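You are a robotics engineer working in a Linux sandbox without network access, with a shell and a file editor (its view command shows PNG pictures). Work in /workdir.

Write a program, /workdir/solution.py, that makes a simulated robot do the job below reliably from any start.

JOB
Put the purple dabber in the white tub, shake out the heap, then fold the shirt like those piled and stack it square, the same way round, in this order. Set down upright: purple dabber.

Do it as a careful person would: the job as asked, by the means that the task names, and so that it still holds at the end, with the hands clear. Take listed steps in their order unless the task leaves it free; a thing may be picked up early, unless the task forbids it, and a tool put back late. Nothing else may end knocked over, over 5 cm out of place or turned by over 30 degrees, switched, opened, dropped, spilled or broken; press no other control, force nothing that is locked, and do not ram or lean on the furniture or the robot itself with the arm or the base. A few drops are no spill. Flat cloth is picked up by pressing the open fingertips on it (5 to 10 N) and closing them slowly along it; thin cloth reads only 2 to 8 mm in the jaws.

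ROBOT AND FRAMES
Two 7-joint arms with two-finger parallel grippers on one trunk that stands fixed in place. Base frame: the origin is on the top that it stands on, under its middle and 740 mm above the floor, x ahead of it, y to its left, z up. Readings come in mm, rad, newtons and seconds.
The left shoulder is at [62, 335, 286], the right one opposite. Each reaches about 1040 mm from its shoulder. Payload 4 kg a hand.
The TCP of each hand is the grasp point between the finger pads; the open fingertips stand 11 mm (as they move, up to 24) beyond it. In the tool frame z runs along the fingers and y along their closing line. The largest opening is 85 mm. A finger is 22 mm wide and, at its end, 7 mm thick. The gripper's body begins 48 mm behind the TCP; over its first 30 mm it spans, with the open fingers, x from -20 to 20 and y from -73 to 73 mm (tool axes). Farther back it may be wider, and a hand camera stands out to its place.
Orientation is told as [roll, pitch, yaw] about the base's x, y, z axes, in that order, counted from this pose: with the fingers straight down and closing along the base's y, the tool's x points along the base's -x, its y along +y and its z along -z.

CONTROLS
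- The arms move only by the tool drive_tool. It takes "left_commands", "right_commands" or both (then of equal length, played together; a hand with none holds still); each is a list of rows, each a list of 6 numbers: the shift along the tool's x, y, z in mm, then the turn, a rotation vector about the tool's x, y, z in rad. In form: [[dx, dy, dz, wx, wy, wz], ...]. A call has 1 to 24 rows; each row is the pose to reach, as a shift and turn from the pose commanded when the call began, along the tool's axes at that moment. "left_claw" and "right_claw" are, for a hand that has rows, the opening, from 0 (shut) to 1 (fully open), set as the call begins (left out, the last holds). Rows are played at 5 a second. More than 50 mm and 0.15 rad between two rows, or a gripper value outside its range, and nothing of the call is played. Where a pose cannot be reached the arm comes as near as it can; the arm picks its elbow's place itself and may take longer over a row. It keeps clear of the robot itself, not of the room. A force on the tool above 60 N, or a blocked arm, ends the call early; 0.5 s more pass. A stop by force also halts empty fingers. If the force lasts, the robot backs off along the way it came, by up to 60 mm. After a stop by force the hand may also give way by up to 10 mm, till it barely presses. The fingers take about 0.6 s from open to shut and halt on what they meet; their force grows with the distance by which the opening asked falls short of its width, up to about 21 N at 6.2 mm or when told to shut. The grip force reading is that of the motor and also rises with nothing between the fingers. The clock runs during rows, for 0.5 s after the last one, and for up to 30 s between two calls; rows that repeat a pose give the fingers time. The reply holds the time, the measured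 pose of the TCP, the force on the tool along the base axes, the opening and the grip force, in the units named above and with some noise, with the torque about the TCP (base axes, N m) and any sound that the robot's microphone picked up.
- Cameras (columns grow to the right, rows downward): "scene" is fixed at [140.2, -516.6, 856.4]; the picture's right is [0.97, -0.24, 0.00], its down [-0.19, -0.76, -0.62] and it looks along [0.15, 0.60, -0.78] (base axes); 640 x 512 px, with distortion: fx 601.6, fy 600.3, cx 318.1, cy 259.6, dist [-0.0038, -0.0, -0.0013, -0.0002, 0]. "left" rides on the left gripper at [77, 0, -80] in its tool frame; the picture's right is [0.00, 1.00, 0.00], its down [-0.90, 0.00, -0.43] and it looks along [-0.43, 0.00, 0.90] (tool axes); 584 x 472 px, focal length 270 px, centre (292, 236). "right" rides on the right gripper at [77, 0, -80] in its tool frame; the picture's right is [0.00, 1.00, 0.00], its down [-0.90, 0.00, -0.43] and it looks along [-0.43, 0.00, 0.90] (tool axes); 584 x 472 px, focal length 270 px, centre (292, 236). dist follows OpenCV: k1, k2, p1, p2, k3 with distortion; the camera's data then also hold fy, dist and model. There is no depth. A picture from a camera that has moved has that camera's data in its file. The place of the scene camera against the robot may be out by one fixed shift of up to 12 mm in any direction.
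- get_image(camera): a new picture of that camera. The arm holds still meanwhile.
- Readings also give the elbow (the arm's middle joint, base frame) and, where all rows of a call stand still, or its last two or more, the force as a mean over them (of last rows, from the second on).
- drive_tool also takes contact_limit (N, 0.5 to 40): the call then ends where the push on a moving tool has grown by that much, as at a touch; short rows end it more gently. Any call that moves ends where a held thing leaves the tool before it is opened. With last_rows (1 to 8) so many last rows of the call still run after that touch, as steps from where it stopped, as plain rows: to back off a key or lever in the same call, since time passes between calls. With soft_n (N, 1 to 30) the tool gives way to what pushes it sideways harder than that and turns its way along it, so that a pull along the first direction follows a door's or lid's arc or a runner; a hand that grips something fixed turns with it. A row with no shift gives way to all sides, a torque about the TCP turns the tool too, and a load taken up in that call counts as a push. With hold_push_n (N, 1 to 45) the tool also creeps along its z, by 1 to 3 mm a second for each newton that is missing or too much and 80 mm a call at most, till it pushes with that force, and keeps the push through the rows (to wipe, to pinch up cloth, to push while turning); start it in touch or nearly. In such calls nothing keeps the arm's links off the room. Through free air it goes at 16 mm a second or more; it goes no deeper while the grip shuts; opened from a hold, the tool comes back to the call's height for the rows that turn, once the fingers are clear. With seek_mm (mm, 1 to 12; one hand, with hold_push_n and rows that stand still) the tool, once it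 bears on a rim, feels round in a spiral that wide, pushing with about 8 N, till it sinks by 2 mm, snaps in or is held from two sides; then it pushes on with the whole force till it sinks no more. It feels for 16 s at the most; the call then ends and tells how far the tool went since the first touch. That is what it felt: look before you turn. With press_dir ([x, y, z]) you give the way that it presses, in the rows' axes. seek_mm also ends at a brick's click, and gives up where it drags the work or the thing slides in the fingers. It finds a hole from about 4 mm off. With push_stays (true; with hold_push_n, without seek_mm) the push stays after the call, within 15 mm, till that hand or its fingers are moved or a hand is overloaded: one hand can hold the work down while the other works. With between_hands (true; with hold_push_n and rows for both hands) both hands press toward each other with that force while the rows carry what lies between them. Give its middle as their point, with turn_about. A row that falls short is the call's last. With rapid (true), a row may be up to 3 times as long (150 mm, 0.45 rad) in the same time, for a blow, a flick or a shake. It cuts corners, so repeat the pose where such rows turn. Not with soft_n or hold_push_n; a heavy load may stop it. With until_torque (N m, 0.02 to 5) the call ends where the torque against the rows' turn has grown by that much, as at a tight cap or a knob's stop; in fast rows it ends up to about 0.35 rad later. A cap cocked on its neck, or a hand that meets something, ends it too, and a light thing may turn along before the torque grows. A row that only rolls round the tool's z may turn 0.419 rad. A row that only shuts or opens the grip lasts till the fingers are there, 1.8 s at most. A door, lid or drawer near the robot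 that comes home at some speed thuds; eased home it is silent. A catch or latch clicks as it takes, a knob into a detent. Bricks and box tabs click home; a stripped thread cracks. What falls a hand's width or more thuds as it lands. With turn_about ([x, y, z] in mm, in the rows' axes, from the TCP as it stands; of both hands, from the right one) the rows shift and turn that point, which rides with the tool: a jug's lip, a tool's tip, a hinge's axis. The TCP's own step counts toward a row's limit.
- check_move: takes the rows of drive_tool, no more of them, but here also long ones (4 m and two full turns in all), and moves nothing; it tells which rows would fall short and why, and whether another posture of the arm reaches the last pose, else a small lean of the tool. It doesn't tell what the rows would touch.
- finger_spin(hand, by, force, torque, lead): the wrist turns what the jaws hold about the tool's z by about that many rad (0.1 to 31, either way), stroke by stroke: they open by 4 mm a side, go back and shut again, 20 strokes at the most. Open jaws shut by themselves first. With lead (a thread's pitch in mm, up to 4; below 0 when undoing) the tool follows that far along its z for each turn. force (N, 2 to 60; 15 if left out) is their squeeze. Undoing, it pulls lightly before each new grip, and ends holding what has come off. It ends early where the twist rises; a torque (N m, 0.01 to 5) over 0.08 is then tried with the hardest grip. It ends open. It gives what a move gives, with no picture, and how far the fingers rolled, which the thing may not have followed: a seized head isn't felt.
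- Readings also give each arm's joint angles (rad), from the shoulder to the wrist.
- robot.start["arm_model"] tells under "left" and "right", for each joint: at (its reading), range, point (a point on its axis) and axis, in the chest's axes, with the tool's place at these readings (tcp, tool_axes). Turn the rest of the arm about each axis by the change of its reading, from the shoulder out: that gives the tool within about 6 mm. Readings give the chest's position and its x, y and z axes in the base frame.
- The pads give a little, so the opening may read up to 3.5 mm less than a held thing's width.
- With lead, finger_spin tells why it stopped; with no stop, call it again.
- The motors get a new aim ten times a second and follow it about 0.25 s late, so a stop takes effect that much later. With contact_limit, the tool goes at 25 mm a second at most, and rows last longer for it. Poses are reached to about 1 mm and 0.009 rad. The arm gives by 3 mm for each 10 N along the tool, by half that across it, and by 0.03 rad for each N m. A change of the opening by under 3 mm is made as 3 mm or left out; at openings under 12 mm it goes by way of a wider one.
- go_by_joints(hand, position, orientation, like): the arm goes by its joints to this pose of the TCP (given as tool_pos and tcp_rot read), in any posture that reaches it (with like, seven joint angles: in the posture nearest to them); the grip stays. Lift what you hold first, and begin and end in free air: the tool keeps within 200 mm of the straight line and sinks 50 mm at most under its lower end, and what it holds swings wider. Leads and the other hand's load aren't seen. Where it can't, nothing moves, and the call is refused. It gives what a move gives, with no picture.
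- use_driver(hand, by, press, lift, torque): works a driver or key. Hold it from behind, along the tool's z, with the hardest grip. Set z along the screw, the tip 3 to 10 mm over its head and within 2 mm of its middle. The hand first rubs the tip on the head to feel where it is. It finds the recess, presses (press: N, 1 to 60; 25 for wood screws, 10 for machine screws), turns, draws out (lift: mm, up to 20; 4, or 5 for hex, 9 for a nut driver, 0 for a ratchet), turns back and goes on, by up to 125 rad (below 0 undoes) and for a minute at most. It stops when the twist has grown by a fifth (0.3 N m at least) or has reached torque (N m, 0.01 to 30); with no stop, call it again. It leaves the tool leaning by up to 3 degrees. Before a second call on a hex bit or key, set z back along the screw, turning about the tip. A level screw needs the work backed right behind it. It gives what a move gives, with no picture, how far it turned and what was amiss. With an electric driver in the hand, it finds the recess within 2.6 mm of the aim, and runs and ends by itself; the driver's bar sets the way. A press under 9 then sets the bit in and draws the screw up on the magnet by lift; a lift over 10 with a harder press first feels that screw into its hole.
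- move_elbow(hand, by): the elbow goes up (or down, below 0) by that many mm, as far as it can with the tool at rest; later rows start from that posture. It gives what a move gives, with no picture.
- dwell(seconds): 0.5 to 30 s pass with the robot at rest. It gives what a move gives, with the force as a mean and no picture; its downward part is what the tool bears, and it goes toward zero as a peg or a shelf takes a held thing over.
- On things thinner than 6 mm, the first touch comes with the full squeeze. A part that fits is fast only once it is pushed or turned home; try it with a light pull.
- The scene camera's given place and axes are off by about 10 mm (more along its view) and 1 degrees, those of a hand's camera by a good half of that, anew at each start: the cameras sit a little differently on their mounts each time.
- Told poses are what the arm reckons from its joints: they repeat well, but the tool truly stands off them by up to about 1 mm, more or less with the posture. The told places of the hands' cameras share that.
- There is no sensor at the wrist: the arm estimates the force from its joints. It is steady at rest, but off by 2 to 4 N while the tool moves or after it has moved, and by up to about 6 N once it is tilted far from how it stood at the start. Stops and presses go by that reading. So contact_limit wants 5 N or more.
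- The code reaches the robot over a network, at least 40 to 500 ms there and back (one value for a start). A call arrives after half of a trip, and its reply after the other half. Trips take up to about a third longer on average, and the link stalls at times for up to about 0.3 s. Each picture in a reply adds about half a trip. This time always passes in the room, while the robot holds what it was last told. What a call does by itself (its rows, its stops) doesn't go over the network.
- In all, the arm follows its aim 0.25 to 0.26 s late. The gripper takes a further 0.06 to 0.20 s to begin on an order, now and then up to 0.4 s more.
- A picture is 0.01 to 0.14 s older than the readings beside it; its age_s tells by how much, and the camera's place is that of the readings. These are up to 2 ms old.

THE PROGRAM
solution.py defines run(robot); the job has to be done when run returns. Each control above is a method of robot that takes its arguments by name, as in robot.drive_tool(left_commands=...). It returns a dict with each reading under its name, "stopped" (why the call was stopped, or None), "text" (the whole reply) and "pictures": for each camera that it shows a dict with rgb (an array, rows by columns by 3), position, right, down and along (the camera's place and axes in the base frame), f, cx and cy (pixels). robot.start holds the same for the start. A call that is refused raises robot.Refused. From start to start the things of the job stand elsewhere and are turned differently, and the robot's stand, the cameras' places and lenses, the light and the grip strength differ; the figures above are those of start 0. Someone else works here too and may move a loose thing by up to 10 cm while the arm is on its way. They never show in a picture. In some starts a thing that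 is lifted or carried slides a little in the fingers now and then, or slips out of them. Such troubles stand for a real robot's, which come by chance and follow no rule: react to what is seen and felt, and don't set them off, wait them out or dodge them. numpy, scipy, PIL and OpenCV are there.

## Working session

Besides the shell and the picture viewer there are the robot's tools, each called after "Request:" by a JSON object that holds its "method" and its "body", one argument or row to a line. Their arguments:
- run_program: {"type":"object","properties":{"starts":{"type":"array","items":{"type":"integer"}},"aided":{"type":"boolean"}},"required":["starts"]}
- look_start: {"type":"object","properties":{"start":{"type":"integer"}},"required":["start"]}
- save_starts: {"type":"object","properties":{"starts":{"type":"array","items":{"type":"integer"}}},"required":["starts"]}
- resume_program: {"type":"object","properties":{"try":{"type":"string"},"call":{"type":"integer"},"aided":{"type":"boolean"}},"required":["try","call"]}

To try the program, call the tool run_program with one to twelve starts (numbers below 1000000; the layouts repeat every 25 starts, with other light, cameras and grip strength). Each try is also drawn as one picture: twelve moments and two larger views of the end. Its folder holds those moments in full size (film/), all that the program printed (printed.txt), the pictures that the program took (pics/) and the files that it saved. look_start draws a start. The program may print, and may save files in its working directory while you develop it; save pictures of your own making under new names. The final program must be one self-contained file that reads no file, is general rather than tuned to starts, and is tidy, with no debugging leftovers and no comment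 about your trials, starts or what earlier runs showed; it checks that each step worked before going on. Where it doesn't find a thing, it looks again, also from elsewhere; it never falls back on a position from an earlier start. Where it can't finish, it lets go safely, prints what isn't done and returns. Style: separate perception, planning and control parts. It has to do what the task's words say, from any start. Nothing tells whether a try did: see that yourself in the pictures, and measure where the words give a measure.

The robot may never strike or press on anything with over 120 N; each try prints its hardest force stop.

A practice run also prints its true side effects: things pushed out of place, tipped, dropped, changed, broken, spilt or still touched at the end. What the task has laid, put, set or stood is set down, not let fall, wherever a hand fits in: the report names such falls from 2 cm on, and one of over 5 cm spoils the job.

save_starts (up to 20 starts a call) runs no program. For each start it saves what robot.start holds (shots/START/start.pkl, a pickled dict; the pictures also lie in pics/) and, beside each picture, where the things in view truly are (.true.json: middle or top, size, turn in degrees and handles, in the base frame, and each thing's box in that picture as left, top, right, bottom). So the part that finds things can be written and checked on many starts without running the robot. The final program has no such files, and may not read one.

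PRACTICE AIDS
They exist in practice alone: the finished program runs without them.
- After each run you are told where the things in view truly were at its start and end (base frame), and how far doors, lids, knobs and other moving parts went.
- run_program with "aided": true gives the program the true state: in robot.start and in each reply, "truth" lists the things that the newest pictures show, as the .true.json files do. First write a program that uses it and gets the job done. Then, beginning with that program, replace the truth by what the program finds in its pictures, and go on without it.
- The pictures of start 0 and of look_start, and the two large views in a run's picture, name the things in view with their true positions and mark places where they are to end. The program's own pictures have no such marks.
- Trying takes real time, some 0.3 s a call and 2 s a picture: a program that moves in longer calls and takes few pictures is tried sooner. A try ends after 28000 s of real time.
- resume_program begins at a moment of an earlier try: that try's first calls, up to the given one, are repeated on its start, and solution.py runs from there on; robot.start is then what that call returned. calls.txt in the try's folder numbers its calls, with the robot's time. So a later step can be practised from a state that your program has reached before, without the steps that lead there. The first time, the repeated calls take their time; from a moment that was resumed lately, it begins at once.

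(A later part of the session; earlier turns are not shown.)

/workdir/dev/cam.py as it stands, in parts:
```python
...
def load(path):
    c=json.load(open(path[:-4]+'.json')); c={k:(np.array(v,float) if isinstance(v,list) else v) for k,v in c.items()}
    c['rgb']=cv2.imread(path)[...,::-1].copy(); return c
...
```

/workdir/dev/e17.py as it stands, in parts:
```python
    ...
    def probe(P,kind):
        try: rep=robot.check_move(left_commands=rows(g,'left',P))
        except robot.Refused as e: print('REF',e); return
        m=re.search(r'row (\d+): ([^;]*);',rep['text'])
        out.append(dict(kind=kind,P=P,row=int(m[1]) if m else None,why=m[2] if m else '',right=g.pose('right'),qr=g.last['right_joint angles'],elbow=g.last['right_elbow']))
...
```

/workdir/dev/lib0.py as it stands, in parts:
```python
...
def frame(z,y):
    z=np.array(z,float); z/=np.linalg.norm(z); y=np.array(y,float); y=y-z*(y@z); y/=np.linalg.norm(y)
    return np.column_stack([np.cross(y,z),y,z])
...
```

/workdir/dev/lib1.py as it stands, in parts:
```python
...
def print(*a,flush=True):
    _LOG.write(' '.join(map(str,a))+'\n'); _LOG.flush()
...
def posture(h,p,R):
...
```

```bash
mkdir -p /workdir/src && cd /workdir && cat > src/a_head.py <<'EOF'
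"""Put the purple dabber in the tub, shake out the shirt, fold it and stack it on the pile.

The file has four parts: geometry, perception, planning and control.
Lengths are in mm, angles in degrees, and places in the base frame.
"""
import itertools
from dataclasses import dataclass

import cv2
import numpy as np
from scipy import ndimage, optimize
from scipy.spatial.transform import Rotation

HANDS = ("left", "right")


class Unfinished(Exception):
    """A step of the job cannot be done."""


# ----------------------------------------------------------------------------
# Geometry
# ----------------------------------------------------------------------------

SHOULDER = {"left": np.array([60.0, 330.0, 286.0]), "right": np.array([60.0, -330.0, 286.0])}
UPPER_ARM, FOREARM, WRIST_TO_TCP = 420.8, 314.4, 309.5
WRIST_REACH = (268.0, 712.0)
WRIST_BEND, WRIST_ROLL = 108.0, 163.0
FULL_OPENING, FINGER_WIDTH = 85.0, 22.0
CAMERA_IN_TOOL = np.array([77.0, 0.0, -80.0])
TOOL_AT_ZERO = np.diag([-1.0, 1.0, -1.0])
# Spheres (centre, radius) that cover a hand, in the tool frame, and the camera mast.
HAND_SPHERES = np.array([
    [0, 0, 5, 22], [0, 30, -50, 32], [0, -30, -50, 32], [0, 0, -100, 44], [0, 0, -150, 46], [0, 0, -205, 48],
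    [0, 0, -260, 52], [0, 0, -310, 56], [80, 0, -85, 26], [58, 0, -165, 36], [-48, 0, -140, 24]], float)
MAST_SPHERES = np.array([[0, 0, 25, 52], [25, 0, 75, 32], [0, 0, 150, 30], [-25, 0, 250, 30], [-55, 0, 350, 30]], float)


def vec(*values):
    return np.array(values, float)


def unit(angle):
    return vec(np.cos(np.radians(angle)), np.sin(np.radians(angle)))


def bearing(v):
    v = np.asarray(v, float)
    return np.degrees(np.arctan2(v[..., 1], v[..., 0]))


def wrap(angle):
    return (angle + 180.0) % 360.0 - 180.0


def length(v):
    return np.linalg.norm(v, axis=-1)


def at_height(xy, z):
    xy = np.asarray(xy, float)[..., :2]
    return np.concatenate([xy, np.broadcast_to(z, xy.shape[:-1])[..., None]], -1)


def finger_reach(opening):
    """How far the fingertips stand beyond the TCP."""
    return np.sqrt(57.0 ** 2 - (0.4265 * opening) ** 2) - 33.0


@dataclass
class Frame:
    """A place and a heading on the table; local coordinates are (along, to the left)."""
    origin: np.ndarray
    heading: float

    @property
    def axes(self):
        return np.array([unit(self.heading), unit(self.heading + 90)])

    def world(self, local):
        return self.origin + np.asarray(local, float) @ self.axes

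    def local(self, xy):
        return (np.asarray(xy, float)[..., :2] - self.origin) @ self.axes.T


def box(x0, x1, y0, y1):
    return vec((x0, y0), (x1, y0), (x1, y1), (x0, y1))


def pose(point, z, heading, lean=(0.0, 0.0)):
    """A hand pose [x, y, z, heading, lean x, lean y].

    x, y, z is the point between the ends of the shut fingers. The heading is the side
    that the camera is on; the jaws close across it. The lean is the way that the body
    of the hand is tipped from upright, and by how much. Rows of poses may be blended.
    """
    return vec(point[0], point[1], z, heading, lean[0], lean[1])


def tool_frames(poses):
    """TCP places and tool axes of an array of poses."""
    flat = np.reshape(poses, (-1, 6))
    tip = Rotation.from_rotvec(np.radians(np.c_[-flat[:, 5], flat[:, 4], np.zeros(len(flat))]))
    turn = Rotation.from_rotvec(np.radians(flat[:, 3:4]) * vec(0, 0, 1))
    axes = (tip * turn).as_matrix() * vec(1, -1, -1)
    tcp = flat[:, :3] - axes[:, :, 2] * finger_reach(0.0)
    shape = np.shape(poses)[:-1]
    return tcp.reshape(*shape, 3), axes.reshape(*shape, 3, 3)


def pose_of(hand, tcp, axes):
    """The inverse of tool_frames, with the heading counted on from the arm's own direction."""
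    up = -axes[:, 2]
    lean = unit(bearing(up)) * np.degrees(np.arccos(np.clip(up[2], -1, 1)))
    upright = Rotation.from_rotvec(np.radians([lean[1], -lean[0], 0])).apply(axes[:, 0])
    point = tcp + axes[:, 2] * finger_reach(0.0)
    arm = bearing(tcp + up * WRIST_TO_TCP - SHOULDER[hand])
    return pose(point, point[2], arm + wrap(bearing(upright) - arm), lean)


class Posture:
    """The elbow-up posture of one arm at each of an array of poses."""

    def __init__(self, hand, poses):
        self.hand = hand
        self.tcp, self.axes = tool_frames(poses)
        self.wrist = self.tcp - self.axes[..., 2] * WRIST_TO_TCP
        reach = self.wrist - SHOULDER[hand]
        self.span, self.swing = length(reach), bearing(reach)
        span = np.clip(self.span, 120, UPPER_ARM + FOREARM - 0.01)
        self.pitch = np.arctan2(length(reach[..., :2]), reach[..., 2]) - np.arccos(
            (UPPER_ARM ** 2 + span ** 2 - FOREARM ** 2) / (2 * UPPER_ARM * span))
        self.fold = np.arccos((span ** 2 - UPPER_ARM ** 2 - FOREARM ** 2) / (2 * UPPER_ARM * FOREARM))
        out = reach[..., :2] / length(reach[..., :2])[..., None]
        self.elbow = SHOULDER[hand] + UPPER_ARM * at_height(out * np.sin(self.pitch)[..., None], np.cos(self.pitch))
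        forearm = (self.wrist - self.elbow) / length(self.wrist - self.elbow)[..., None]
        self.bend = np.degrees(np.arccos(np.clip((forearm * self.axes[..., 2]).sum(-1), -1, 1)))
        self.roll = np.asarray(poses)[..., 3] - self.swing

    def overreach(self):
        """How far the wrist is outside the space that it works well in."""
        return (np.maximum(0, WRIST_REACH[0] - self.span) + np.maximum(0, self.span - WRIST_REACH[1])
                + 5 * np.maximum(0, self.bend - WRIST_BEND))

    def spheres(self):
        """Centres and radii of spheres that cover the arm from the upper arm on."""
        shoulder, parts = SHOULDER[self.hand], np.linspace(0.15, 0.85, 5)[:, None]
        hand = self.tcp[..., None, :] + np.einsum("...ij,kj->...ki", self.axes, HAND_SPHERES[:, :3])
        fore = self.wrist[..., None, :] + parts * (self.elbow - self.wrist)[..., None, :]
        upper = self.elbow[..., None, :] + np.linspace(0, 0.85, 7)[:, None] * (shoulder - self.elbow)[..., None, :]
        return np.concatenate([hand, fore, upper], -2), np.r_[HAND_SPHERES[:, 3], [48.0] * 5, [54.0] * 7]

    def joints(self):
        """The seven joint angles (rad) of a single pose."""
        swing = np.radians(self.swing)
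        forearm = Rotation.from_euler("ZY", [swing, self.pitch + self.fold]).as_matrix()
        j5, j6, j7 = Rotation.from_matrix(forearm.T @ self.axes * vec(-1, -1, 1)).as_euler("ZYZ")
        side = 1 if self.hand == "left" else -1
        return [float(j) for j in (-side * swing, self.pitch, 0, self.fold, side * j5, j6, side * j7)]


def sphere_gap(a, b):
    (centres_a, radii_a), (centres_b, radii_b) = a, b
    gaps = length(centres_a[..., :, None, :] - centres_b[..., None, :, :]) - radii_a[:, None] - radii_b
    return gaps.min((-1, -2))


def body_gap(posture):
    """The room between one arm and the fixed parts of the robot."""
    centres, radii = posture.spheres()
    heights = np.linspace(30, 290, 6)[:, None] * vec(0, 0, 1)
    gap = sphere_gap((centres, radii), (MAST_SPHERES[:, :3], MAST_SPHERES[:, 3]))
    for hand in HANDS:
        count = len(HAND_SPHERES) if hand == posture.hand else len(radii)
        column = (at_height(SHOULDER[hand], 0.0) + heights, np.full(len(heights), 52.0))
        gap = np.minimum(gap, sphere_gap((centres[..., :count, :], radii[:count]), column))
    return gap
EOF
cat > dev/k2.py <<'EOF'
import pickle,glob
exec(open('/workdir/src/a_head.py').read())
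D=[d for f in glob.glob('/workdir/runs/022*/probe.pkl') for d in pickle.load(open(f,'rb'))]
res={}
for d in D:
    P=np.array([pose_of('left',p,R) for p,R in d['P']]); L=Posture('left',P); Rr=Posture('right',pose_of('right',*d['right']))
    assert np.allclose(L.tcp[3],d['P'][3][0],atol=1e-3) and np.allclose(L.axes[3],d['P'][3][1],atol=1e-4)
    ga=sphere_gap(L.spheres(),Rr.spheres()); gb=body_gap(L); g=np.minimum(ga,gb)
    if d['row'] is None: res.setdefault('free'+d['kind'],[]).append(g[2:].min())
    elif d['row']>3: res.setdefault(d['why'],[]).append(g[d['row']-1])
    res.setdefault('elbow',[]).append(length(Rr.elbow-d['elbow']))
for k,v in res.items(): print(k,len(v),np.percentile(v,[0,10,50,90,100]).round())
print(np.round(Rr.joints(),2),d['qr'])
EOF
python3 dev/k2.py
```

```text
the arm would meet the other arm 85 [-57. -48. -30. -19. -10.]
elbow 272 [  7.   7.  70. 493. 511.]
freearm 87 [-66. -59. -31.  50.  81.]
freemast 8 [34. 41. 57. 57. 57.]
the arm would meet the robot's body 30 [-34. -27. -19.  -8.  -0.]
[ 0.94  0.43  0.    1.46 -0.02  1.18 -2.23] [0.382, 1.304, -2.094, 1.436, 1.393, 2.056, 3.06]
```

```bash
cd /workdir && ls . src dev runs | head -120 && cat src/a_head.py
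```

```text
.:
dev
pics
runs
shots
solution.py
src
start0
viz

dev:
c1.py
c2.py
cam.py
crop.py
e1.py
e10.py
e11.py
e12.py
e13.py
e14.py
e15.py
e16.py
e17.py
e2.py
e3.py
e4.py
e5.py
e6.py
e7.py
e8.py
e9.py
hm.py
k1.py
k2.py
lay.py
lib0.py
lib1.py
m1.py
m2.py
montage.py
show.py
sv.py
t1.py
t2.py
t3.py
top.py

runs:
002_start1
004_start0
005_start0
006_start0
006_start25
006_start50
006_start75
007_start0
008_start0
009_start0
010_start0
011_start0
012_start0
013_start0
014_start0
015_start0
016_start0
017_start0
018_start0
019_start0
019_start1
019_start10
019_start11
019_start2
019_start3
019_start4
019_start5
019_start6
019_start7
019_start8
019_start9
020_start13
020_start14
020_start15
020_start16
020_start17
020_start18
020_start19
020_start20
020_start21
020_start22
020_start23
020_start24
021_start3
022_start15
022_start3
022_start5
022_start9

src:
a_head.py
"""Put the purple dabber in the tub, shake out the shirt, fold it and stack it on the pile.

The file has four parts: geometry, perception, planning and control.
Lengths are in mm, angles in degrees, and places in the base frame.
"""
import itertools
from dataclasses import dataclass

import cv2
import numpy as np
from scipy import ndimage, optimize
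from scipy.spatial.transform import Rotation

HANDS = ("left", "right")


class Unfinished(Exception):
    """A step of the job cannot be done."""


# ----------------------------------------------------------------------------
# Geometry
# ----------------------------------------------------------------------------

SHOULDER = {"left": np.array([60.0, 330.0, 286.0]), "right": np.array([60.0, -330.0, 286.0])}
UPPER_ARM, FOREARM, WRIST_TO_TCP = 420.8, 314.4, 309.5
WRIST_REACH = (268.0, 712.0)
WRIST_BEND, WRIST_ROLL = 108.0, 163.0
FULL_OPENING, FINGER_WIDTH = 85.0, 22.0
CAMERA_IN_TOOL = np.array([77.0, 0.0, -80.0])
TOOL_AT_ZERO = np.diag([-1.0, 1.0, -1.0])
# Spheres (centre, radius) that cover a hand, in the tool frame, and the camera mast.
HAND_SPHERES = np.array([
    [0, 0, 5, 22], [0, 30, -50, 32], [0, -30, -50, 32], [0, 0, -100, 44], [0, 0, -150, 46], [0, 0, -205, 48],
    [0, 0, -260, 52], [0, 0, -310, 56], [80, 0, -85, 26], [58, 0, -165, 36], [-48, 0, -140, 24]], float)
MAST_SPHERES = np.array([[0, 0, 25, 52], [25, 0, 75, 32], [0, 0, 150, 30], [-25, 0, 250, 30], [-55, 0, 350, 30]], float)


def vec(*values):
    return np.array(values, float)


def unit(angle):
    return vec(np.cos(np.radians(angle)), np.sin(np.radians(angle)))


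def bearing(v):
    v = np.asarray(v, float)
    return np.degrees(np.arctan2(v[..., 1], v[..., 0]))


def wrap(angle):
    return (angle + 180.0) % 360.0 - 180.0


def length(v):
    return np.linalg.norm(v, axis=-1)


def at_height(xy, z):
    xy = np.asarray(xy, float)[..., :2]
    return np.concatenate([xy, np.broadcast_to(z, xy.shape[:-1])[..., None]], -1)


def finger_reach(opening):
    """How far the fingertips stand beyond the TCP."""
    return np.sqrt(57.0 ** 2 - (0.4265 * opening) ** 2) - 33.0


@dataclass
class Frame:
    """A place and a heading on the table; local coordinates are (along, to the left)."""
    origin: np.ndarray
    heading: float

    @property
    def axes(self):
        return np.array([unit(self.heading), unit(self.heading + 90)])

    def world(self, local):
        return self.origin + np.asarray(local, float) @ self.axes

    def local(self, xy):
        return (np.asarray(xy, float)[..., :2] - self.origin) @ self.axes.T


def box(x0, x1, y0, y1):
    return vec((x0, y0), (x1, y0), (x1, y1), (x0, y1))


def pose(point, z, heading, lean=(0.0, 0.0)):
    """A hand pose [x, y, z, heading, lean x, lean y].

    x, y, z is the point between the ends of the shut fingers. The heading is the side
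    that the camera is on; the jaws close across it. The lean is the way that the body
    of the hand is tipped from upright, and by how much. Rows of poses may be blended.
    """
    return vec(point[0], point[1], z, heading, lean[0], lean[1])


def tool_frames(poses):
    """TCP places and tool axes of an array of poses."""
    flat = np.reshape(poses, (-1, 6))
    tip = Rotation.from_rotvec(np.radians(np.c_[-flat[:, 5], flat[:, 4], np.zeros(len(flat))]))
    turn = Rotation.from_rotvec(np.radians(flat[:, 3:4]) * vec(0, 0, 1))
    axes = (tip * turn).as_matrix() * vec(1, -1, -1)
    tcp = flat[:, :3] - axes[:, :, 2] * finger_reach(0.0)
    shape = np.shape(poses)[:-1]
    return tcp.reshape(*shape, 3), axes.reshape(*shape, 3, 3)


def pose_of(hand, tcp, axes):
    """The inverse of tool_frames, with the heading counted on from the arm's own direction."""
    up = -axes[:, 2]
    lean = unit(bearing(up)) * np.degrees(np.arccos(np.clip(up[2], -1, 1)))
    upright = Rotation.from_rotvec(np.radians([lean[1], -lean[0], 0])).apply(axes[:, 0])
    point = tcp + axes[:, 2] * finger_reach(0.0)
    arm = bearing(tcp + up * WRIST_TO_TCP - SHOULDER[hand])
    return pose(point, point[2], arm + wrap(bearing(upright) - arm), lean)


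class Posture:
    """The elbow-up posture of one arm at each of an array of poses."""

    def __init__(self, hand, poses):
        self.hand = hand
        self.tcp, self.axes = tool_frames(poses)
        self.wrist = self.tcp - self.axes[..., 2] * WRIST_TO_TCP
        reach = self.wrist - SHOULDER[hand]
        self.span, self.swing = length(reach), bearing(reach)
        span = np.clip(self.span, 120, UPPER_ARM + FOREARM - 0.01)
        self.pitch = np.arctan2(length(reach[..., :2]), reach[..., 2]) - np.arccos(
            (UPPER_ARM ** 2 + span ** 2 - FOREARM ** 2) / (2 * UPPER_ARM * span))
        self.fold = np.arccos((span ** 2 - UPPER_ARM ** 2 - FOREARM ** 2) / (2 * UPPER_ARM * FOREARM))
        out = reach[..., :2] / length(reach[..., :2])[..., None]
        self.elbow = SHOULDER[hand] + UPPER_ARM * at_height(out * np.sin(self.pitch)[..., None], np.cos(self.pitch))
        forearm = (self.wrist - self.elbow) / length(self.wrist - self.elbow)[..., None]
        self.bend = np.degrees(np.arccos(np.clip((forearm * self.axes[..., 2]).sum(-1), -1, 1)))
        self.roll = np.asarray(poses)[..., 3] - self.swing

    def overreach(self):
        """How far the wrist is outside the space that it works well in."""
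        return (np.maximum(0, WRIST_REACH[0] - self.span) + np.maximum(0, self.span - WRIST_REACH[1])
                + 5 * np.maximum(0, self.bend - WRIST_BEND))

    def spheres(self):
        """Centres and radii of spheres that cover the arm from the upper arm on."""
        shoulder, parts = SHOULDER[self.hand], np.linspace(0.15, 0.85, 5)[:, None]
        hand = self.tcp[..., None, :] + np.einsum("...ij,kj->...ki", self.axes, HAND_SPHERES[:, :3])
        fore = self.wrist[..., None, :] + parts * (self.elbow - self.wrist)[..., None, :]
        upper = self.elbow[..., None, :] + np.linspace(0, 0.85, 7)[:, None] * (shoulder - self.elbow)[..., None, :]
        return np.concatenate([hand, fore, upper], -2), np.r_[HAND_SPHERES[:, 3], [48.0] * 5, [54.0] * 7]

    def joints(self):
        """The seven joint angles (rad) of a single pose."""
        swing = np.radians(self.swing)
        forearm = Rotation.from_euler("ZY", [swing, self.pitch + self.fold]).as_matrix()
        j5, j6, j7 = Rotation.from_matrix(forearm.T @ self.axes * vec(-1, -1, 1)).as_euler("ZYZ")
        side = 1 if self.hand == "left" else -1
        return [float(j) for j in (-side * swing, self.pitch, 0, self.fold, side * j5, j6, side * j7)]


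def sphere_gap(a, b):
    (centres_a, radii_a), (centres_b, radii_b) = a, b
    gaps = length(centres_a[..., :, None, :] - centres_b[..., None, :, :]) - radii_a[:, None] - radii_b
    return gaps.min((-1, -2))


def body_gap(posture):
    """The room between one arm and the fixed parts of the robot."""
    centres, radii = posture.spheres()
    heights = np.linspace(30, 290, 6)[:, None] * vec(0, 0, 1)
    gap = sphere_gap((centres, radii), (MAST_SPHERES[:, :3], MAST_SPHERES[:, 3]))
    for hand in HANDS:
        count = len(HAND_SPHERES) if hand == posture.hand else len(radii)
        column = (at_height(SHOULDER[hand], 0.0) + heights, np.full(len(heights), 52.0))
        gap = np.minimum(gap, sphere_gap((centres[..., :count, :], radii[:count]), column))
    return gap
```

```bash
cd /workdir && cat dev/lib1.py && for f in e3 e4 e5 e7 e11 e12; do echo "#### $f"; cat dev/$f.py; done
```

```text
import time, pickle, json
_LOG=open('log.txt','w')
def print(*a,flush=True):
    _LOG.write(' '.join(map(str,a))+'\n'); _LOG.flush()
import numpy as np, cv2
from scipy.spatial.transform import Rotation as Rot
R0=np.diag([-1.,1.,-1.])
SH={'left':np.array([60.,330,286]),'right':np.array([60.,-330,286])}
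UA,FA,HA=420.8,314.4,309.5
def rpy(r=0,p=0,y=0,deg=True):
    return Rot.from_euler('xyz',[r,p,y],degrees=deg).as_matrix()@R0
def tool(psi,tau=0,spin=0):
    return Rot.from_euler('ZYZ',[psi,-tau,spin],degrees=True).as_matrix()@np.diag([1.,-1,-1])
def az(h,p): return np.degrees(np.arctan2(p[1]-SH[h][1],p[0]-SH[h][0]))
def posture(h,p,R):
    v=np.array(p,float)-HA*R[:,2]-SH[h]; d=np.linalg.norm(v); dc=np.clip(d,120,UA+FA-1e-3)
    j4=np.arccos((dc*dc-UA*UA-FA*FA)/(2*UA*FA)); al=np.arccos((UA*UA+dc*dc-FA*FA)/(2*UA*dc))
    phi=np.arctan2(v[1],v[0]); j2=np.pi/2-np.arctan2(v[2],np.hypot(v[0],v[1]))-al
    F=Rot.from_euler('ZY',[phi,j2+j4]).as_matrix()
    j5,j6,j7=Rot.from_matrix(F.T@R@np.diag([-1.,-1,1])).as_euler('ZYZ')
    if abs(j5)>np.pi/2+0.6: j5-=np.sign(j5)*np.pi; j6=-j6; j7-=np.sign(j7)*np.pi
    q=np.array([-phi,j2,0,j4,j5,j6,j7]) if h=='left' else np.array([phi,j2,0,j4,-j5,j6,-j7])
    return d,q
def strain(h,p,R):
    d,q=posture(h,p,R)
    return max(0,272-d)+max(0,d-712)+5*max(0,abs(np.degrees(q[5]))-108)
def ease(h,p,R):
    if strain(h,p,R)==0: return R
    a=np.radians(az(h,p)); ax=np.array([np.sin(a),-np.cos(a),0])
    best=None
    for k in range(1,90):
        for sg in (1,-1):
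            Q=Rot.from_rotvec(ax*np.radians(k*sg)).as_matrix()@R; c=strain(h,p,Q)
            if c==0: return Q
            if best is None or c<best[0]: best=(c,Q)
    return best[1]
def ext(w): return 24-57+np.sqrt(57**2-(w/2*0.853)**2)
def proj(c,P):
    d=np.asarray(P,float)-c['position']; z=d@c['along']
    return np.stack([c['cx']+c['f']*(d@c['right'])/z,c['cy']+c.get('fy',c['f'])*(d@c['down'])/z],-1)
class Rig:
    def __init__(s,robot):
        s.r=robot; s.last=robot.start; s.cmd={}; s.T=time.time()
        if 'left_tool_pos' not in s.last: s.last=robot.dwell(seconds=0.5)
        s.sync(); s.truth=robot.start.get('truth')
    def pose(s,h):
        return np.array(s.last[h+'_tool_pos'],float), rpy(*s.last[h+'_tcp_rot'],deg=False)
    def sync(s,hs=('left','right')):
        for h in hs: s.cmd[h]=s.pose(h)
    def took(s,rep,tag=''):
        if 'left_tool_pos' in rep: s.last=rep
        L=s.last; f=lambda v:' '.join(f'{x:.0f}' for x in v); g=lambda v:' '.join(f'{x:.1f}' for x in v)
        print(f"[{tag}] t={L['clock']} ({time.time()-s.T:.0f}s) L({g(L['left_tool_pos'])}) w{L['left_grip_width']} F({g(L['left_force'])}) R({g(L['right_tool_pos'])}) w{L['right_grip_width']} F({g(L['right_force'])}) {rep.get('stopped') or ''}",flush=True)
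        extra=[l for l in rep['text'].split('\n') if not l.startswith(('left_','right_','chest','clock','left joints','right joints'))]
        if extra: print('   TEXT',extra, L['left_joint angles'],L['right_joint angles'])
        return rep
    def home(s,h,p,R):
        R=ease(h,p,R); d,q=posture(h,p,R)
        rep=s.took(s.r.go_by_joints(hand=h,position=[float(x) for x in p],orientation=Rot.from_matrix(R@R0.T).as_euler('xyz').tolist(),like=q.tolist()),'joints')
        print('   q',np.round(q,2),rep[h+'_joint angles']); s.sync([h])
    def play(s,paths,claw=None,tag='',**kw):
        n=len(next(iter(paths.values())))
        for k in range(0,n,24):
            a=dict(kw)
            for h,P in paths.items():
                p0,Q=s.cmd[h]
                a[h+'_commands']=[[*map(float,Q.T@(p-p0)),*map(float,Rot.from_matrix(Q.T@R).as_rotvec())] for p,R in P[k:k+24]]
                if claw and h in claw and k==0: a[h+'_claw']=claw[h]
            rep=s.took(s.r.drive_tool(**a),tag)
            for h,P in paths.items(): s.cmd[h]=P[k:k+24][-1]
            bad=rep['stopped'] or 'out of reach' in rep['text'] or any(np.linalg.norm(s.pose(h)[0]-s.cmd[h][0])>12 for h in paths)
            if bad or 'hold_push_n' in kw:
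                s.sync(list(paths))
                if bad: break
        return rep
    def go(s,claw=None,step=48,rstep=0.14,hold=0,tag='',n=None,kw={},**goals):
        wp={h:(g if isinstance(g,list) else [g]) for h,g in goals.items()}
        paths={h:[] for h in wp}; cur=dict(s.cmd)
        for i in range(len(next(iter(wp.values())))):
            m=n or 1; seg={}
            for h in wp:
                p,R=wp[h][i]; p=cur[h][0] if p is None else np.array(p,float); R=cur[h][1] if R is None else R
                R=ease(h,p,R); seg[h]=(p,R,Rot.from_matrix(cur[h][1].T@R).as_rotvec())
                m=max(m,int(np.ceil(np.linalg.norm(p-cur[h][0])/step)),int(np.ceil(np.linalg.norm(seg[h][2])/rstep)))
            while True:
                out={}; ok=True
                for h,(p,R,w) in seg.items():
                    out[h]=[]; Rp=cur[h][1]
                    for j in range(1,m+1):
                        pj=cur[h][0]+(p-cur[h][0])*j/m; Rj=ease(h,pj,cur[h][1]@Rot.from_rotvec(w*j/m).as_matrix())
                        ok&=Rot.from_matrix(Rp.T@Rj).magnitude()<rstep*1.05 or j==1 and m>20; Rp=Rj; out[h].append((pj,Rj))
                if ok or m>40: break
                m+=1
            for h in wp: paths[h]+=out[h]; cur[h]=out[h][-1]
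        for h in paths: paths[h]+= [paths[h][-1]]*hold
        return s.play(paths,claw,tag,**kw)
    def shirt(s,show=True):
        for t in s.truth or []:
            if t.get('name','').startswith('yellow'):
                if show: print('   truth',{k:v for k,v in t.items() if k not in('name','box')}.__repr__().replace('.0',''))
                return t
    def pic(s,c):
        rep=s.r.get_image(camera=c); s.truth=rep.get('truth'); s.shirt()
        return rep['pictures'][c]
def A(*v): return np.array(v,float)
def tip(p,R,h,w): return A(p[0],p[1],h+11*np.hypot(*R[:2,2]))-R[:,2]*ext(w)
def pinch(g,w=36,h=0,up=110,**pts):
    g.go(claw={k:w/85 for k in pts},tag='down',**{k:[(tip(p,R,up,w),R),(tip(p,R,15+h,w),R),(tip(p,R,h,w),R)] for k,(p,R) in pts.items()})
    g.go(claw={k:0 for k in pts},tag='close',**{k:(None,None) for k in pts})
def letgo(g,hs=('left','right'),w=30,up=110):
    g.go(claw={k:w/85 for k in hs},tag='open',**{k:(None,None) for k in hs})
    g.go(tag='up',**{k:(g.cmd[k][0]+[0,0,up],None) for k in hs})
def look(g,p=(440,30,400)):
    g.go(right=(A(380,-330,300),tool(0,10)),left=(A(*p),tool(0,8)),claw={'left':1},tag='look')
    return g.pic('left')
def epinch(g,w=40,h=0,up=90,**pts):
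    # pts: hand -> (point for inner finger, inward direction, R)
    P={k:(A(*p[:2],0),A(*d[:2],0),ease(k,tip(p,R,0,w),R)) for k,(p,d,R) in pts.items()}
    g.go(claw={k:w/85 for k in pts},tag='down',**{k:[(tip(p-d*w/2,R,z,w),R) for z in (up,15+h,h)] for k,(p,d,R) in P.items()})
    g.go(claw={k:0 for k in pts},tag='close',**{k:(tip(p-d*2,R,h-0.5,0),R) for k,(p,d,R) in P.items()})
    return {k:P[k][2] for k in P}
def arc(a,b,R,top,z1,n=8):
    out=[]
    for t in np.linspace(0,np.pi,n+1)[1:]:
        f=(1-np.cos(t))/2; out.append((tip(A(*a[:2],0)*(1-f)+A(*b[:2],0)*f,R,z1*f+top*np.sin(t),0),R))
    return out
def stereo(g,x,y,z=0,h='left',psi=0):
    R=tool(psi,20); out=[]
    for d in (-35,35):
        c=A(x,y,z+215)+R[:,1]*d
        g.go(**{h:(c-R@A(77,0,-80)-R[:,0]*A(1,1,0)*(-15),R)},claw={h:1},tag='stereo',hold=1); out.append(g.pic(h))
    return out
#### e3
def run(robot):
    g=Rig(robot)
    g.home('left',A(330,80,300),tool(-50,10)); g.home('right',A(380,-260,300),tool(10,0))
    pr=A(300,-303,0); pl=A(168,-160,0)
    Rr=tool(-25,-15); Rl=tool(-75,30)
    def tip(p,R,h,w): return p+[0,0,h+11*np.hypot(*R[:2,2])]-R[:,2]*ext(w)
    g.go(right=[(tip(pr,Rr,130,40),Rr)],left=[(tip(pl,Rl,130,40),Rl)],claw={'left':.5,'right':.5},tag='above')
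    g.pic('left'); g.pic('right')
    g.go(right=[(tip(pr,Rr,20,40),Rr),(tip(pr,Rr,0,40),Rr)],left=[(tip(pl,Rl,20,40),Rl),(tip(pl,Rl,0,40),Rl)],tag='down')
    g.go(right=(None,None),left=(None,None),claw={'left':0,'right':0},tag='close')
    g.go(right=[(pr+[20,0,200],None),(A(330,-170,480),tool(30,25))],left=[(pl+[30,30,200],None),(A(300,150,480),tool(-35,25))],tag='lift')
    g.pic('scene')
#### e4
def run(robot):
    g=Rig(robot); yc=20
    for sp in (390,420,445,465):
        g.go(right=(A(400,yc-sp/2,480),tool(40,25)),left=(A(400,yc+sp/2,480),tool(-40,25)),tag=f'span {sp}',hold=2)
        g.pic('right')
        Fy=g.last['right_force'][1]-g.last['left_force'][1]
        if Fy>14 or g.shirt(False)['neck'][2]>465: break
    def both(pts,**k): return g.go(right=[(A(x,yc-sp/2,z),None) for x,z in pts],left=[(A(x,yc+sp/2,z),None) for x,z in pts],**k)
    sp-=15
    both([(400,400),(400,480),(400,400),(400,480),(400,480)],step=140,rstep=.4,kw={'rapid':True},tag='shake')
    g.pic('scene')
    both([(530,440),(530,380),(420,230),(280,110),(140,45)],tag='lay')
    g.pic('scene')
    g.go(right=(None,None),left=(None,None),claw={'left':.5,'right':.5},tag='open')
    g.go(right=[(A(200,-200,200),None),(A(380,-330,350),tool(0,10))],left=[(A(200,220,200),None),(A(380,30,520),tool(-5,15))],tag='up')
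    g.go(left=(None,None),claw={'left':1})
    g.pic('left'); g.pic('scene')
#### e5
def run(robot):
    g=Rig(robot)
    a,b=A(362,176,0),A(416,-125,0); u=(a-b)/np.linalg.norm(a-b); v=A(-u[1],u[0],0)
    pl=a-u*20+v*20; pr=b+u*20+v*20
    Rl=tool(-35,0); Rr=tool(55,0); w=36
    g.go(right=[(tip(pr,Rr,130,w),Rr),(tip(pr,Rr,15,w),Rr),(tip(pr,Rr,0,w),Rr)],left=[(tip(pl,Rl,130,w),Rl),(tip(pl,Rl,15,w),Rl),(tip(pl,Rl,0,w),Rl)],claw={'left':w/85,'right':w/85},tag='down')
    g.go(right=(None,None),left=(None,None),claw={'left':0,'right':0},tag='close')
    sp=275; yc=30
    def both(pts,**k): return g.go(right=[(A(x,yc-sp/2,z),tool(35,t)) for x,z,t in pts],left=[(A(x,yc+sp/2,z),tool(-35,t)) for x,z,t in pts],**k)
    both([(360,150,0),(330,520,25)],tag='lift')
    g.pic('scene')
    both([(330,420,25),(330,520,25),(330,420,25),(330,520,25),(330,520,25)],step=140,rstep=.4,kw={'rapid':True},tag='shake')
    g.pic('scene')
    both([(200,500,20),(150,420,15),(290,230,5),(420,100,0),(540,35,0)],tag='lay')
    g.pic('scene')
    g.go(right=(None,None),left=(None,None),claw={'left':.5,'right':.5},tag='open')
    g.go(right=[(A(540,-130,100),None),(A(380,-330,350),tool(0,10))],left=[(A(540,190,100),None),(A(440,30,450),tool(0,8))],tag='up')
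    g.go(left=(None,None),claw={'left':1})
    g.pic('left'); g.pic('scene')
#### e7
def run(robot):
    g=Rig(robot)
    R=epinch(g,right=((240,-147),(0,1),tool(0,0)),left=((532,-119),(0,1),tool(0,0)))
    g.go(right=arc((240,-147),(240,-11),R['right'],50,12),left=arc((532,-119),(532,-29),R['left'],35,8),tag='fold')
    g.pic('left'); g.pic('right')
    letgo(g,w=55,up=100); look(g)
    R=epinch(g,left=((250,198),(0,-1),tool(0,0)),right=((528,156),(0,-1),tool(0,0)))
    g.go(left=arc((250,198),(250,14),R['left'],65,12),right=arc((528,156),(528,64),R['right'],35,8),tag='fold')
    g.pic('left'); g.pic('right')
    letgo(g,w=55,up=100); look(g); g.pic('scene')
#### e11
def lean(R,ax,deg): return Rot.from_rotvec(A(*ax)*np.radians(deg)).as_matrix()@R
def run(robot):
    g=Rig(robot)
    g.go(left=(A(450,130,200),tool(45,0)),right=(A(450,-100,200),tool(-45,0)),claw={'left':.5,'right':.5})
    yl,yr=90,-52
    Rl,Rr=tool(90,-14),tool(-90,-14)
    pinch(g,w=36,h=0,left=(A(535,yl,0),Rl),right=(A(535,yr,0),Rr))
    def both(pts,**k):
        f=lambda R,y:[(tip(A(x,y,0),lean(R,(0,1,0),t),z,0),lean(R,(0,1,0),t)) for x,z,t in pts]
        return g.go(left=f(Rl,yl),right=f(Rr,yr),**k)
    ts=np.linspace(0,np.pi,9)[1:]
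    pts=[(535+(200-535)*(1-np.cos(t))/2,125*np.sin(t)+30*(1-np.cos(t))/2,25*(1-np.cos(t))/2) for t in ts]
    both(pts,tag='half')
    g.pic('left')
    g.go(claw={'left':.45,'right':.45},left=(None,None),right=(None,None),tag='open')
    both([(185,60,25),(200,130,0)],tag='up')
    g.go(left=(A(380,120,280),tool(30,0)),right=(A(380,-200,280),tool(-30,0)),claw={'left':1})
    g.pic('left'); g.pic('scene')
#### e12
def lean(R,ax,deg): return Rot.from_rotvec(A(*ax)*np.radians(deg)).as_matrix()@R
def run(robot):
    g=Rig(robot)
    g.go(left=(A(350,130,200),tool(60,0)),right=(A(350,-120,200),tool(-60,0)),claw={'left':.5,'right':.5})
    yl,yr=88,-60
    Rl,Rr=tool(90,-14),tool(-90,-14)
    t0=10
    pinch(g,w=40,h=3,left=(A(332,yl,0),lean(Rl,(0,1,0),t0)),right=(A(332,yr,0),lean(Rr,(0,1,0),t0)))
    g.pic('left')
    def both(pts,**k):
        f=lambda R,y:[(tip(A(x,y,0),lean(R,(0,1,0),t),z,0),lean(R,(0,1,0),t)) for x,z,t in pts]
        return g.go(left=f(Rl,yl),right=f(Rr,yr),**k)
    if both([(320,80,10),(270,170,10),(230,225,5),(260,270,0),(440,270,0)],tag='lift',hold=2)['stopped']: return
    g.pic('scene'); g.pic('left'); g.pic('right')
    both([(470,215,0),(430,190,10),(340,130,20),(280,65,30),(250,20,30)],tag='lay',step=35)
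    g.pic('left'); g.pic('scene')
    g.go(claw={'left':.55,'right':.55},left=(None,None),right=(None,None),tag='open')
    both([(240,40,30),(230,130,10)],tag='up')
    g.go(left=(A(340,20,260),tool(0,0)),right=(A(380,-300,280),tool(-30,0)),claw={'left':1})
    g.pic('left'); g.pic('scene')
```

```bash
cd /workdir && cat dev/cam.py dev/top.py dev/hm.py dev/show.py dev/montage.py dev/sv.py; ls runs/019_start0 runs/019_start0/pics; cat runs/019_start0/truth.json | head -c 3000
```

```text
import json,numpy as np,cv2,glob
def load(path):
    c=json.load(open(path[:-4]+'.json')); c={k:(np.array(v,float) if isinstance(v,list) else v) for k,v in c.items()}
    c['rgb']=cv2.imread(path)[...,::-1].copy(); return c
def proj(c,P):
    d=np.asarray(P,float)-c['position']; z=d@c['along']
    return np.stack([c['cx']+c['f']*(d@c['right'])/z,c['cy']+c.get('fy',c['f'])*(d@c['down'])/z],-1)
def back(c,uv,z=0):
    uv=np.asarray(uv,float); d=c['along']+(uv[...,:1]-c['cx'])/c['f']*c['right']+(uv[...,1:]-c['cy'])/c.get('fy',c['f'])*c['down']
    return c['position']+d*((z-c['position'][2])/d[...,2:])
def ortho(c,x0,x1,y0,y1,z=0,s=1.0):
    # rows: x, cols: y
    X,Y=np.meshgrid(np.arange(x0,x1,s),np.arange(y0,y1,s),indexing='ij')
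    uv=proj(c,np.stack([X,Y,X*0+z],-1)).astype(np.float32)
    return cv2.remap(c['rgb'],uv[...,0],uv[...,1],cv2.INTER_CUBIC)
import sys,glob
from cam import *; from montage import *; from t3 import grid
# top.py cols scale x0 x1 y0 y1 z run:name ...
cols=int(sys.argv[1]); s=float(sys.argv[2]); x0,x1,y0,y1,z=map(int,sys.argv[3:8]); ims=[]
for a in sys.argv[8:]:
    r,n=a.split(':'); fs=sorted(glob.glob(f'/workdir/runs/{r}*/pics/*_left.png')) if n=='L' else sorted(glob.glob(f'/workdir/runs/{r}*/pics/{n}*.png'))
    f=fs[-1]; ims.append(lab(grid(ortho(load(f),x0,x1,y0,y1,z,s),x0,y0,s),a))
save('/workdir/viz/t.png',mont(ims,cols))
import sys,glob
from cam import *; from montage import *; from t3 import grid
from scipy import ndimage as ndi
def heights(a,b,x0,x1,y0,y1,zs,s=1.0):
    best=[]
    for z in zs:
        A_,B_=[ortho(c,x0,x1,y0,y1,z,s).astype(np.float32).mean(2) for c in (a,b)]
        A_=A_-cv2.GaussianBlur(A_,(0,0),3); B_=B_-cv2.GaussianBlur(B_,(0,0),3)
        G=lambda v:cv2.GaussianBlur(v,(0,0),4)
        best.append(G(A_*B_)/np.sqrt(G(A_*A_)*G(B_*B_)+1e-3))
    v=ndi.gaussian_filter(np.array(best),(0.7,1,1)); return np.asarray(zs)[v.argmax(0)],v.max(0)
if __name__=='__main__':
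    ims=[]
    for arg in sys.argv[1:]:
        r,k,x,y,z0=arg.split(':'); x,y,z0=int(x),int(y),int(z0); k=int(k)
        fs=sorted(glob.glob(f'/workdir/runs/{r}*/pics/*_left.png')); a,b=load(fs[k]),load(fs[k+1])
        H,q=heights(a,b,x-150,x+150,y-140,y+140,np.arange(z0-8,z0+62,1.0))
        im=cv2.applyColorMap(np.uint8(np.clip((H-z0)/50,0,1)*255),cv2.COLORMAP_TURBO)[...,::-1].copy(); im[q<0.25]=0
        im=cv2.resize(im,None,fx=2,fy=2,interpolation=cv2.INTER_NEAREST)
        for i in range(30,300,30):
            for j in range(20,280,30): cv2.putText(im,f'{H[i,j]-z0:.0f}',(2*j-8,2*i+4),0,0.42,(0,0,0),1)
        ims+=[lab(grid(ortho(a,x-150,x+150,y-140,y+140,z0+20,0.5),x-150,y-140,0.5),arg),im]
    save('/workdir/viz/t.png',mont(ims,2 if len(ims)<=4 else 4))
import sys,glob,os
from montage import *
# usage: show.py run cols scale [names...]
run=sorted(glob.glob(f'/workdir/runs/{sys.argv[1]}*'))[-1]; cols=int(sys.argv[2]); sc=float(sys.argv[3])
fs=[]
for n in (sys.argv[4:] or ['']):
    if '-' in n:
        a,b=n.split('-'); fs+=[f for f in sorted(glob.glob(f'{run}/pics/*.png')) if int(a)<=int(os.path.basename(f).split('_')[0])<=int(b)]
    else: fs+=sorted(glob.glob(f'{run}/pics/{n}*.png'))
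if not sys.argv[4:]: fs=[f for f in fs if not os.path.basename(f).startswith('000')]
save('/workdir/viz/s.png',mont([lab(cv2.imread(f)[...,::-1],os.path.basename(f)[:-4]) for f in fs],cols,sc))
print(len(fs))
import pickle,sys,numpy as np,cv2
def mont(ims,cols,scale=1.0):
    ims=[cv2.resize(i,None,fx=scale,fy=scale,interpolation=cv2.INTER_AREA if scale<1 else cv2.INTER_CUBIC) for i in ims]
    h=max(i.shape[0] for i in ims); w=max(i.shape[1] for i in ims)
    rows=(len(ims)+cols-1)//cols
    o=np.zeros((rows*h,cols*w,3),np.uint8)
    for k,i in enumerate(ims):
        if i.ndim==2: i=np.dstack([i]*3)
        o[(k//cols)*h:(k//cols)*h+i.shape[0],(k%cols)*w:(k%cols)*w+i.shape[1]]=i
    return o
def lab(im,t):
    im=np.ascontiguousarray(im.copy()); cv2.putText(im,str(t),(8,28),0,0.9,(0,0,0),5); cv2.putText(im,str(t),(8,28),0,0.9,(255,255,255),2); return im
def save(p,im): cv2.imwrite(p,im[...,::-1] if im.ndim==3 else im)
import sys,glob
from cam import *; from montage import *
ims=[]
for d in sys.argv[1:]:
    fs=sorted(f for f in glob.glob(f'/workdir/runs/{d}/pics/*.png') if not f.split('/')[-1].startswith('000'))
    L,R=load(fs[0]),load(fs[1])
    a=ortho(R,-100,640,-1000,0,0,3.0); b=ortho(L,-100,640,0,800,0,3.0)
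    ims.append(lab(np.hstack([a,b]),d))
save('/workdir/viz/s.png',mont(ims,3))
runs/019_start0:
calls.txt
film
film.png
log.txt
pics
printed.txt
solution.py
truth.json

runs/019_start0/pics:
000_left.json
000_left.png
000_right.json
000_right.png
000_scene.json
000_scene.png
005_left.json
005_left.png
006_right.json
006_right.png
008_left.json
008_left.png
011_left.json
011_left.png
014_right.json
014_right.png
017_right.json
017_right.png
019_right.json
019_right.png
{"purple dabber": {"name": "purple dabber", "centre": [426.0, 232.0, 25.0], "size": [34.0, 34.0, 50.0], "yaw": 113.0, "tilt": 0, "foot_top_z": [0.0, 50.0]}, "dabber tub": {"name": "dabber tub", "top": [441.0, -231.0, 4.0], "size": [109.0, 109.0], "yaw": 102.0}, "yellow painting shirt": {"name": "yellow painting shirt", "centre": [246.0, -223.0, 32.0], "corners": [[346.0, -197.0, 2.0], [237.0, -122.0, 3.0], [149.0, -237.0, 7.0], [288.0, -318.0, 14.0]], "top_z": 111.0, "own_corners": [[242.0, -174.0, 1.0], [267.0, -235.0, 1.0], [298.0, -294.0, 1.0], [184.0, -185.0, 1.0]], "lies_open": 0.19, "neck": [270.0, -257.0, 34.0]}, "orange dabber": {"name": "orange dabber", "centre": [405.0, -207.0, 29.0], "size": [34.0, 34.0, 50.0], "yaw": 102.0, "tilt": 0, "foot_top_z": [4.0, 54.0]}, "white tub": {"name": "white tub", "centre": [441.0, -231.0, 20.0], "size": [115.0, 115.0, 40.0], "yaw": 102.0, "tilt": 0, "foot_top_z": [0.0, 40.0]}, "folded blue painting shirt": {"name": "folded blue painting shirt", "centre": [300.0, 433.0, 35.0], "size": [189.0, 229.0, 21.0], "yaw": 107.0, "tilt": 0, "foot_top_z": [25.0, 46.0]}, "folded red painting shirt": {"name": "folded red painting shirt", "centre": [294.0, 428.0, 14.0], "size": [189.0, 229.0, 21.0], "yaw": 106.0, "tilt": 0, "foot_top_z": [2.0, 26.0]}, "shirt tray": {"name": "shirt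 tray", "centre": [298.0, 430.0, 7.0], "size": [235.0, 280.0, 13.0], "yaw": 107.0, "tilt": 0, "foot_top_z": [0.0, 13.0]}}
```

```bash
cd /workdir && python3 dev/sv.py 019_start0 019_start4 019_start10 020_start13 020_start14 020_start21 2>&1 | tail -3; ls -la viz
```

```text
total 15220
drwxr-xr-x 2 agent agent    4096 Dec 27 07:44 .
drwxr-xr-x 9 agent agent    4096 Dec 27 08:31 ..
-rw-r--r-- 1 agent agent 3452633 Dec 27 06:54 left.png
-rw-r--r-- 1 agent agent 3232484 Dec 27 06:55 right.png
-rw-r--r-- 1 agent agent 1196091 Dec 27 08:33 s.png
-rw-r--r-- 1 agent agent 3128556 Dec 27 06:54 scenes0.png
-rw-r--r-- 1 agent agent 3334221 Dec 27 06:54 scenes1.png
-rw-r--r-- 1 agent agent 1219016 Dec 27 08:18 t.png
```

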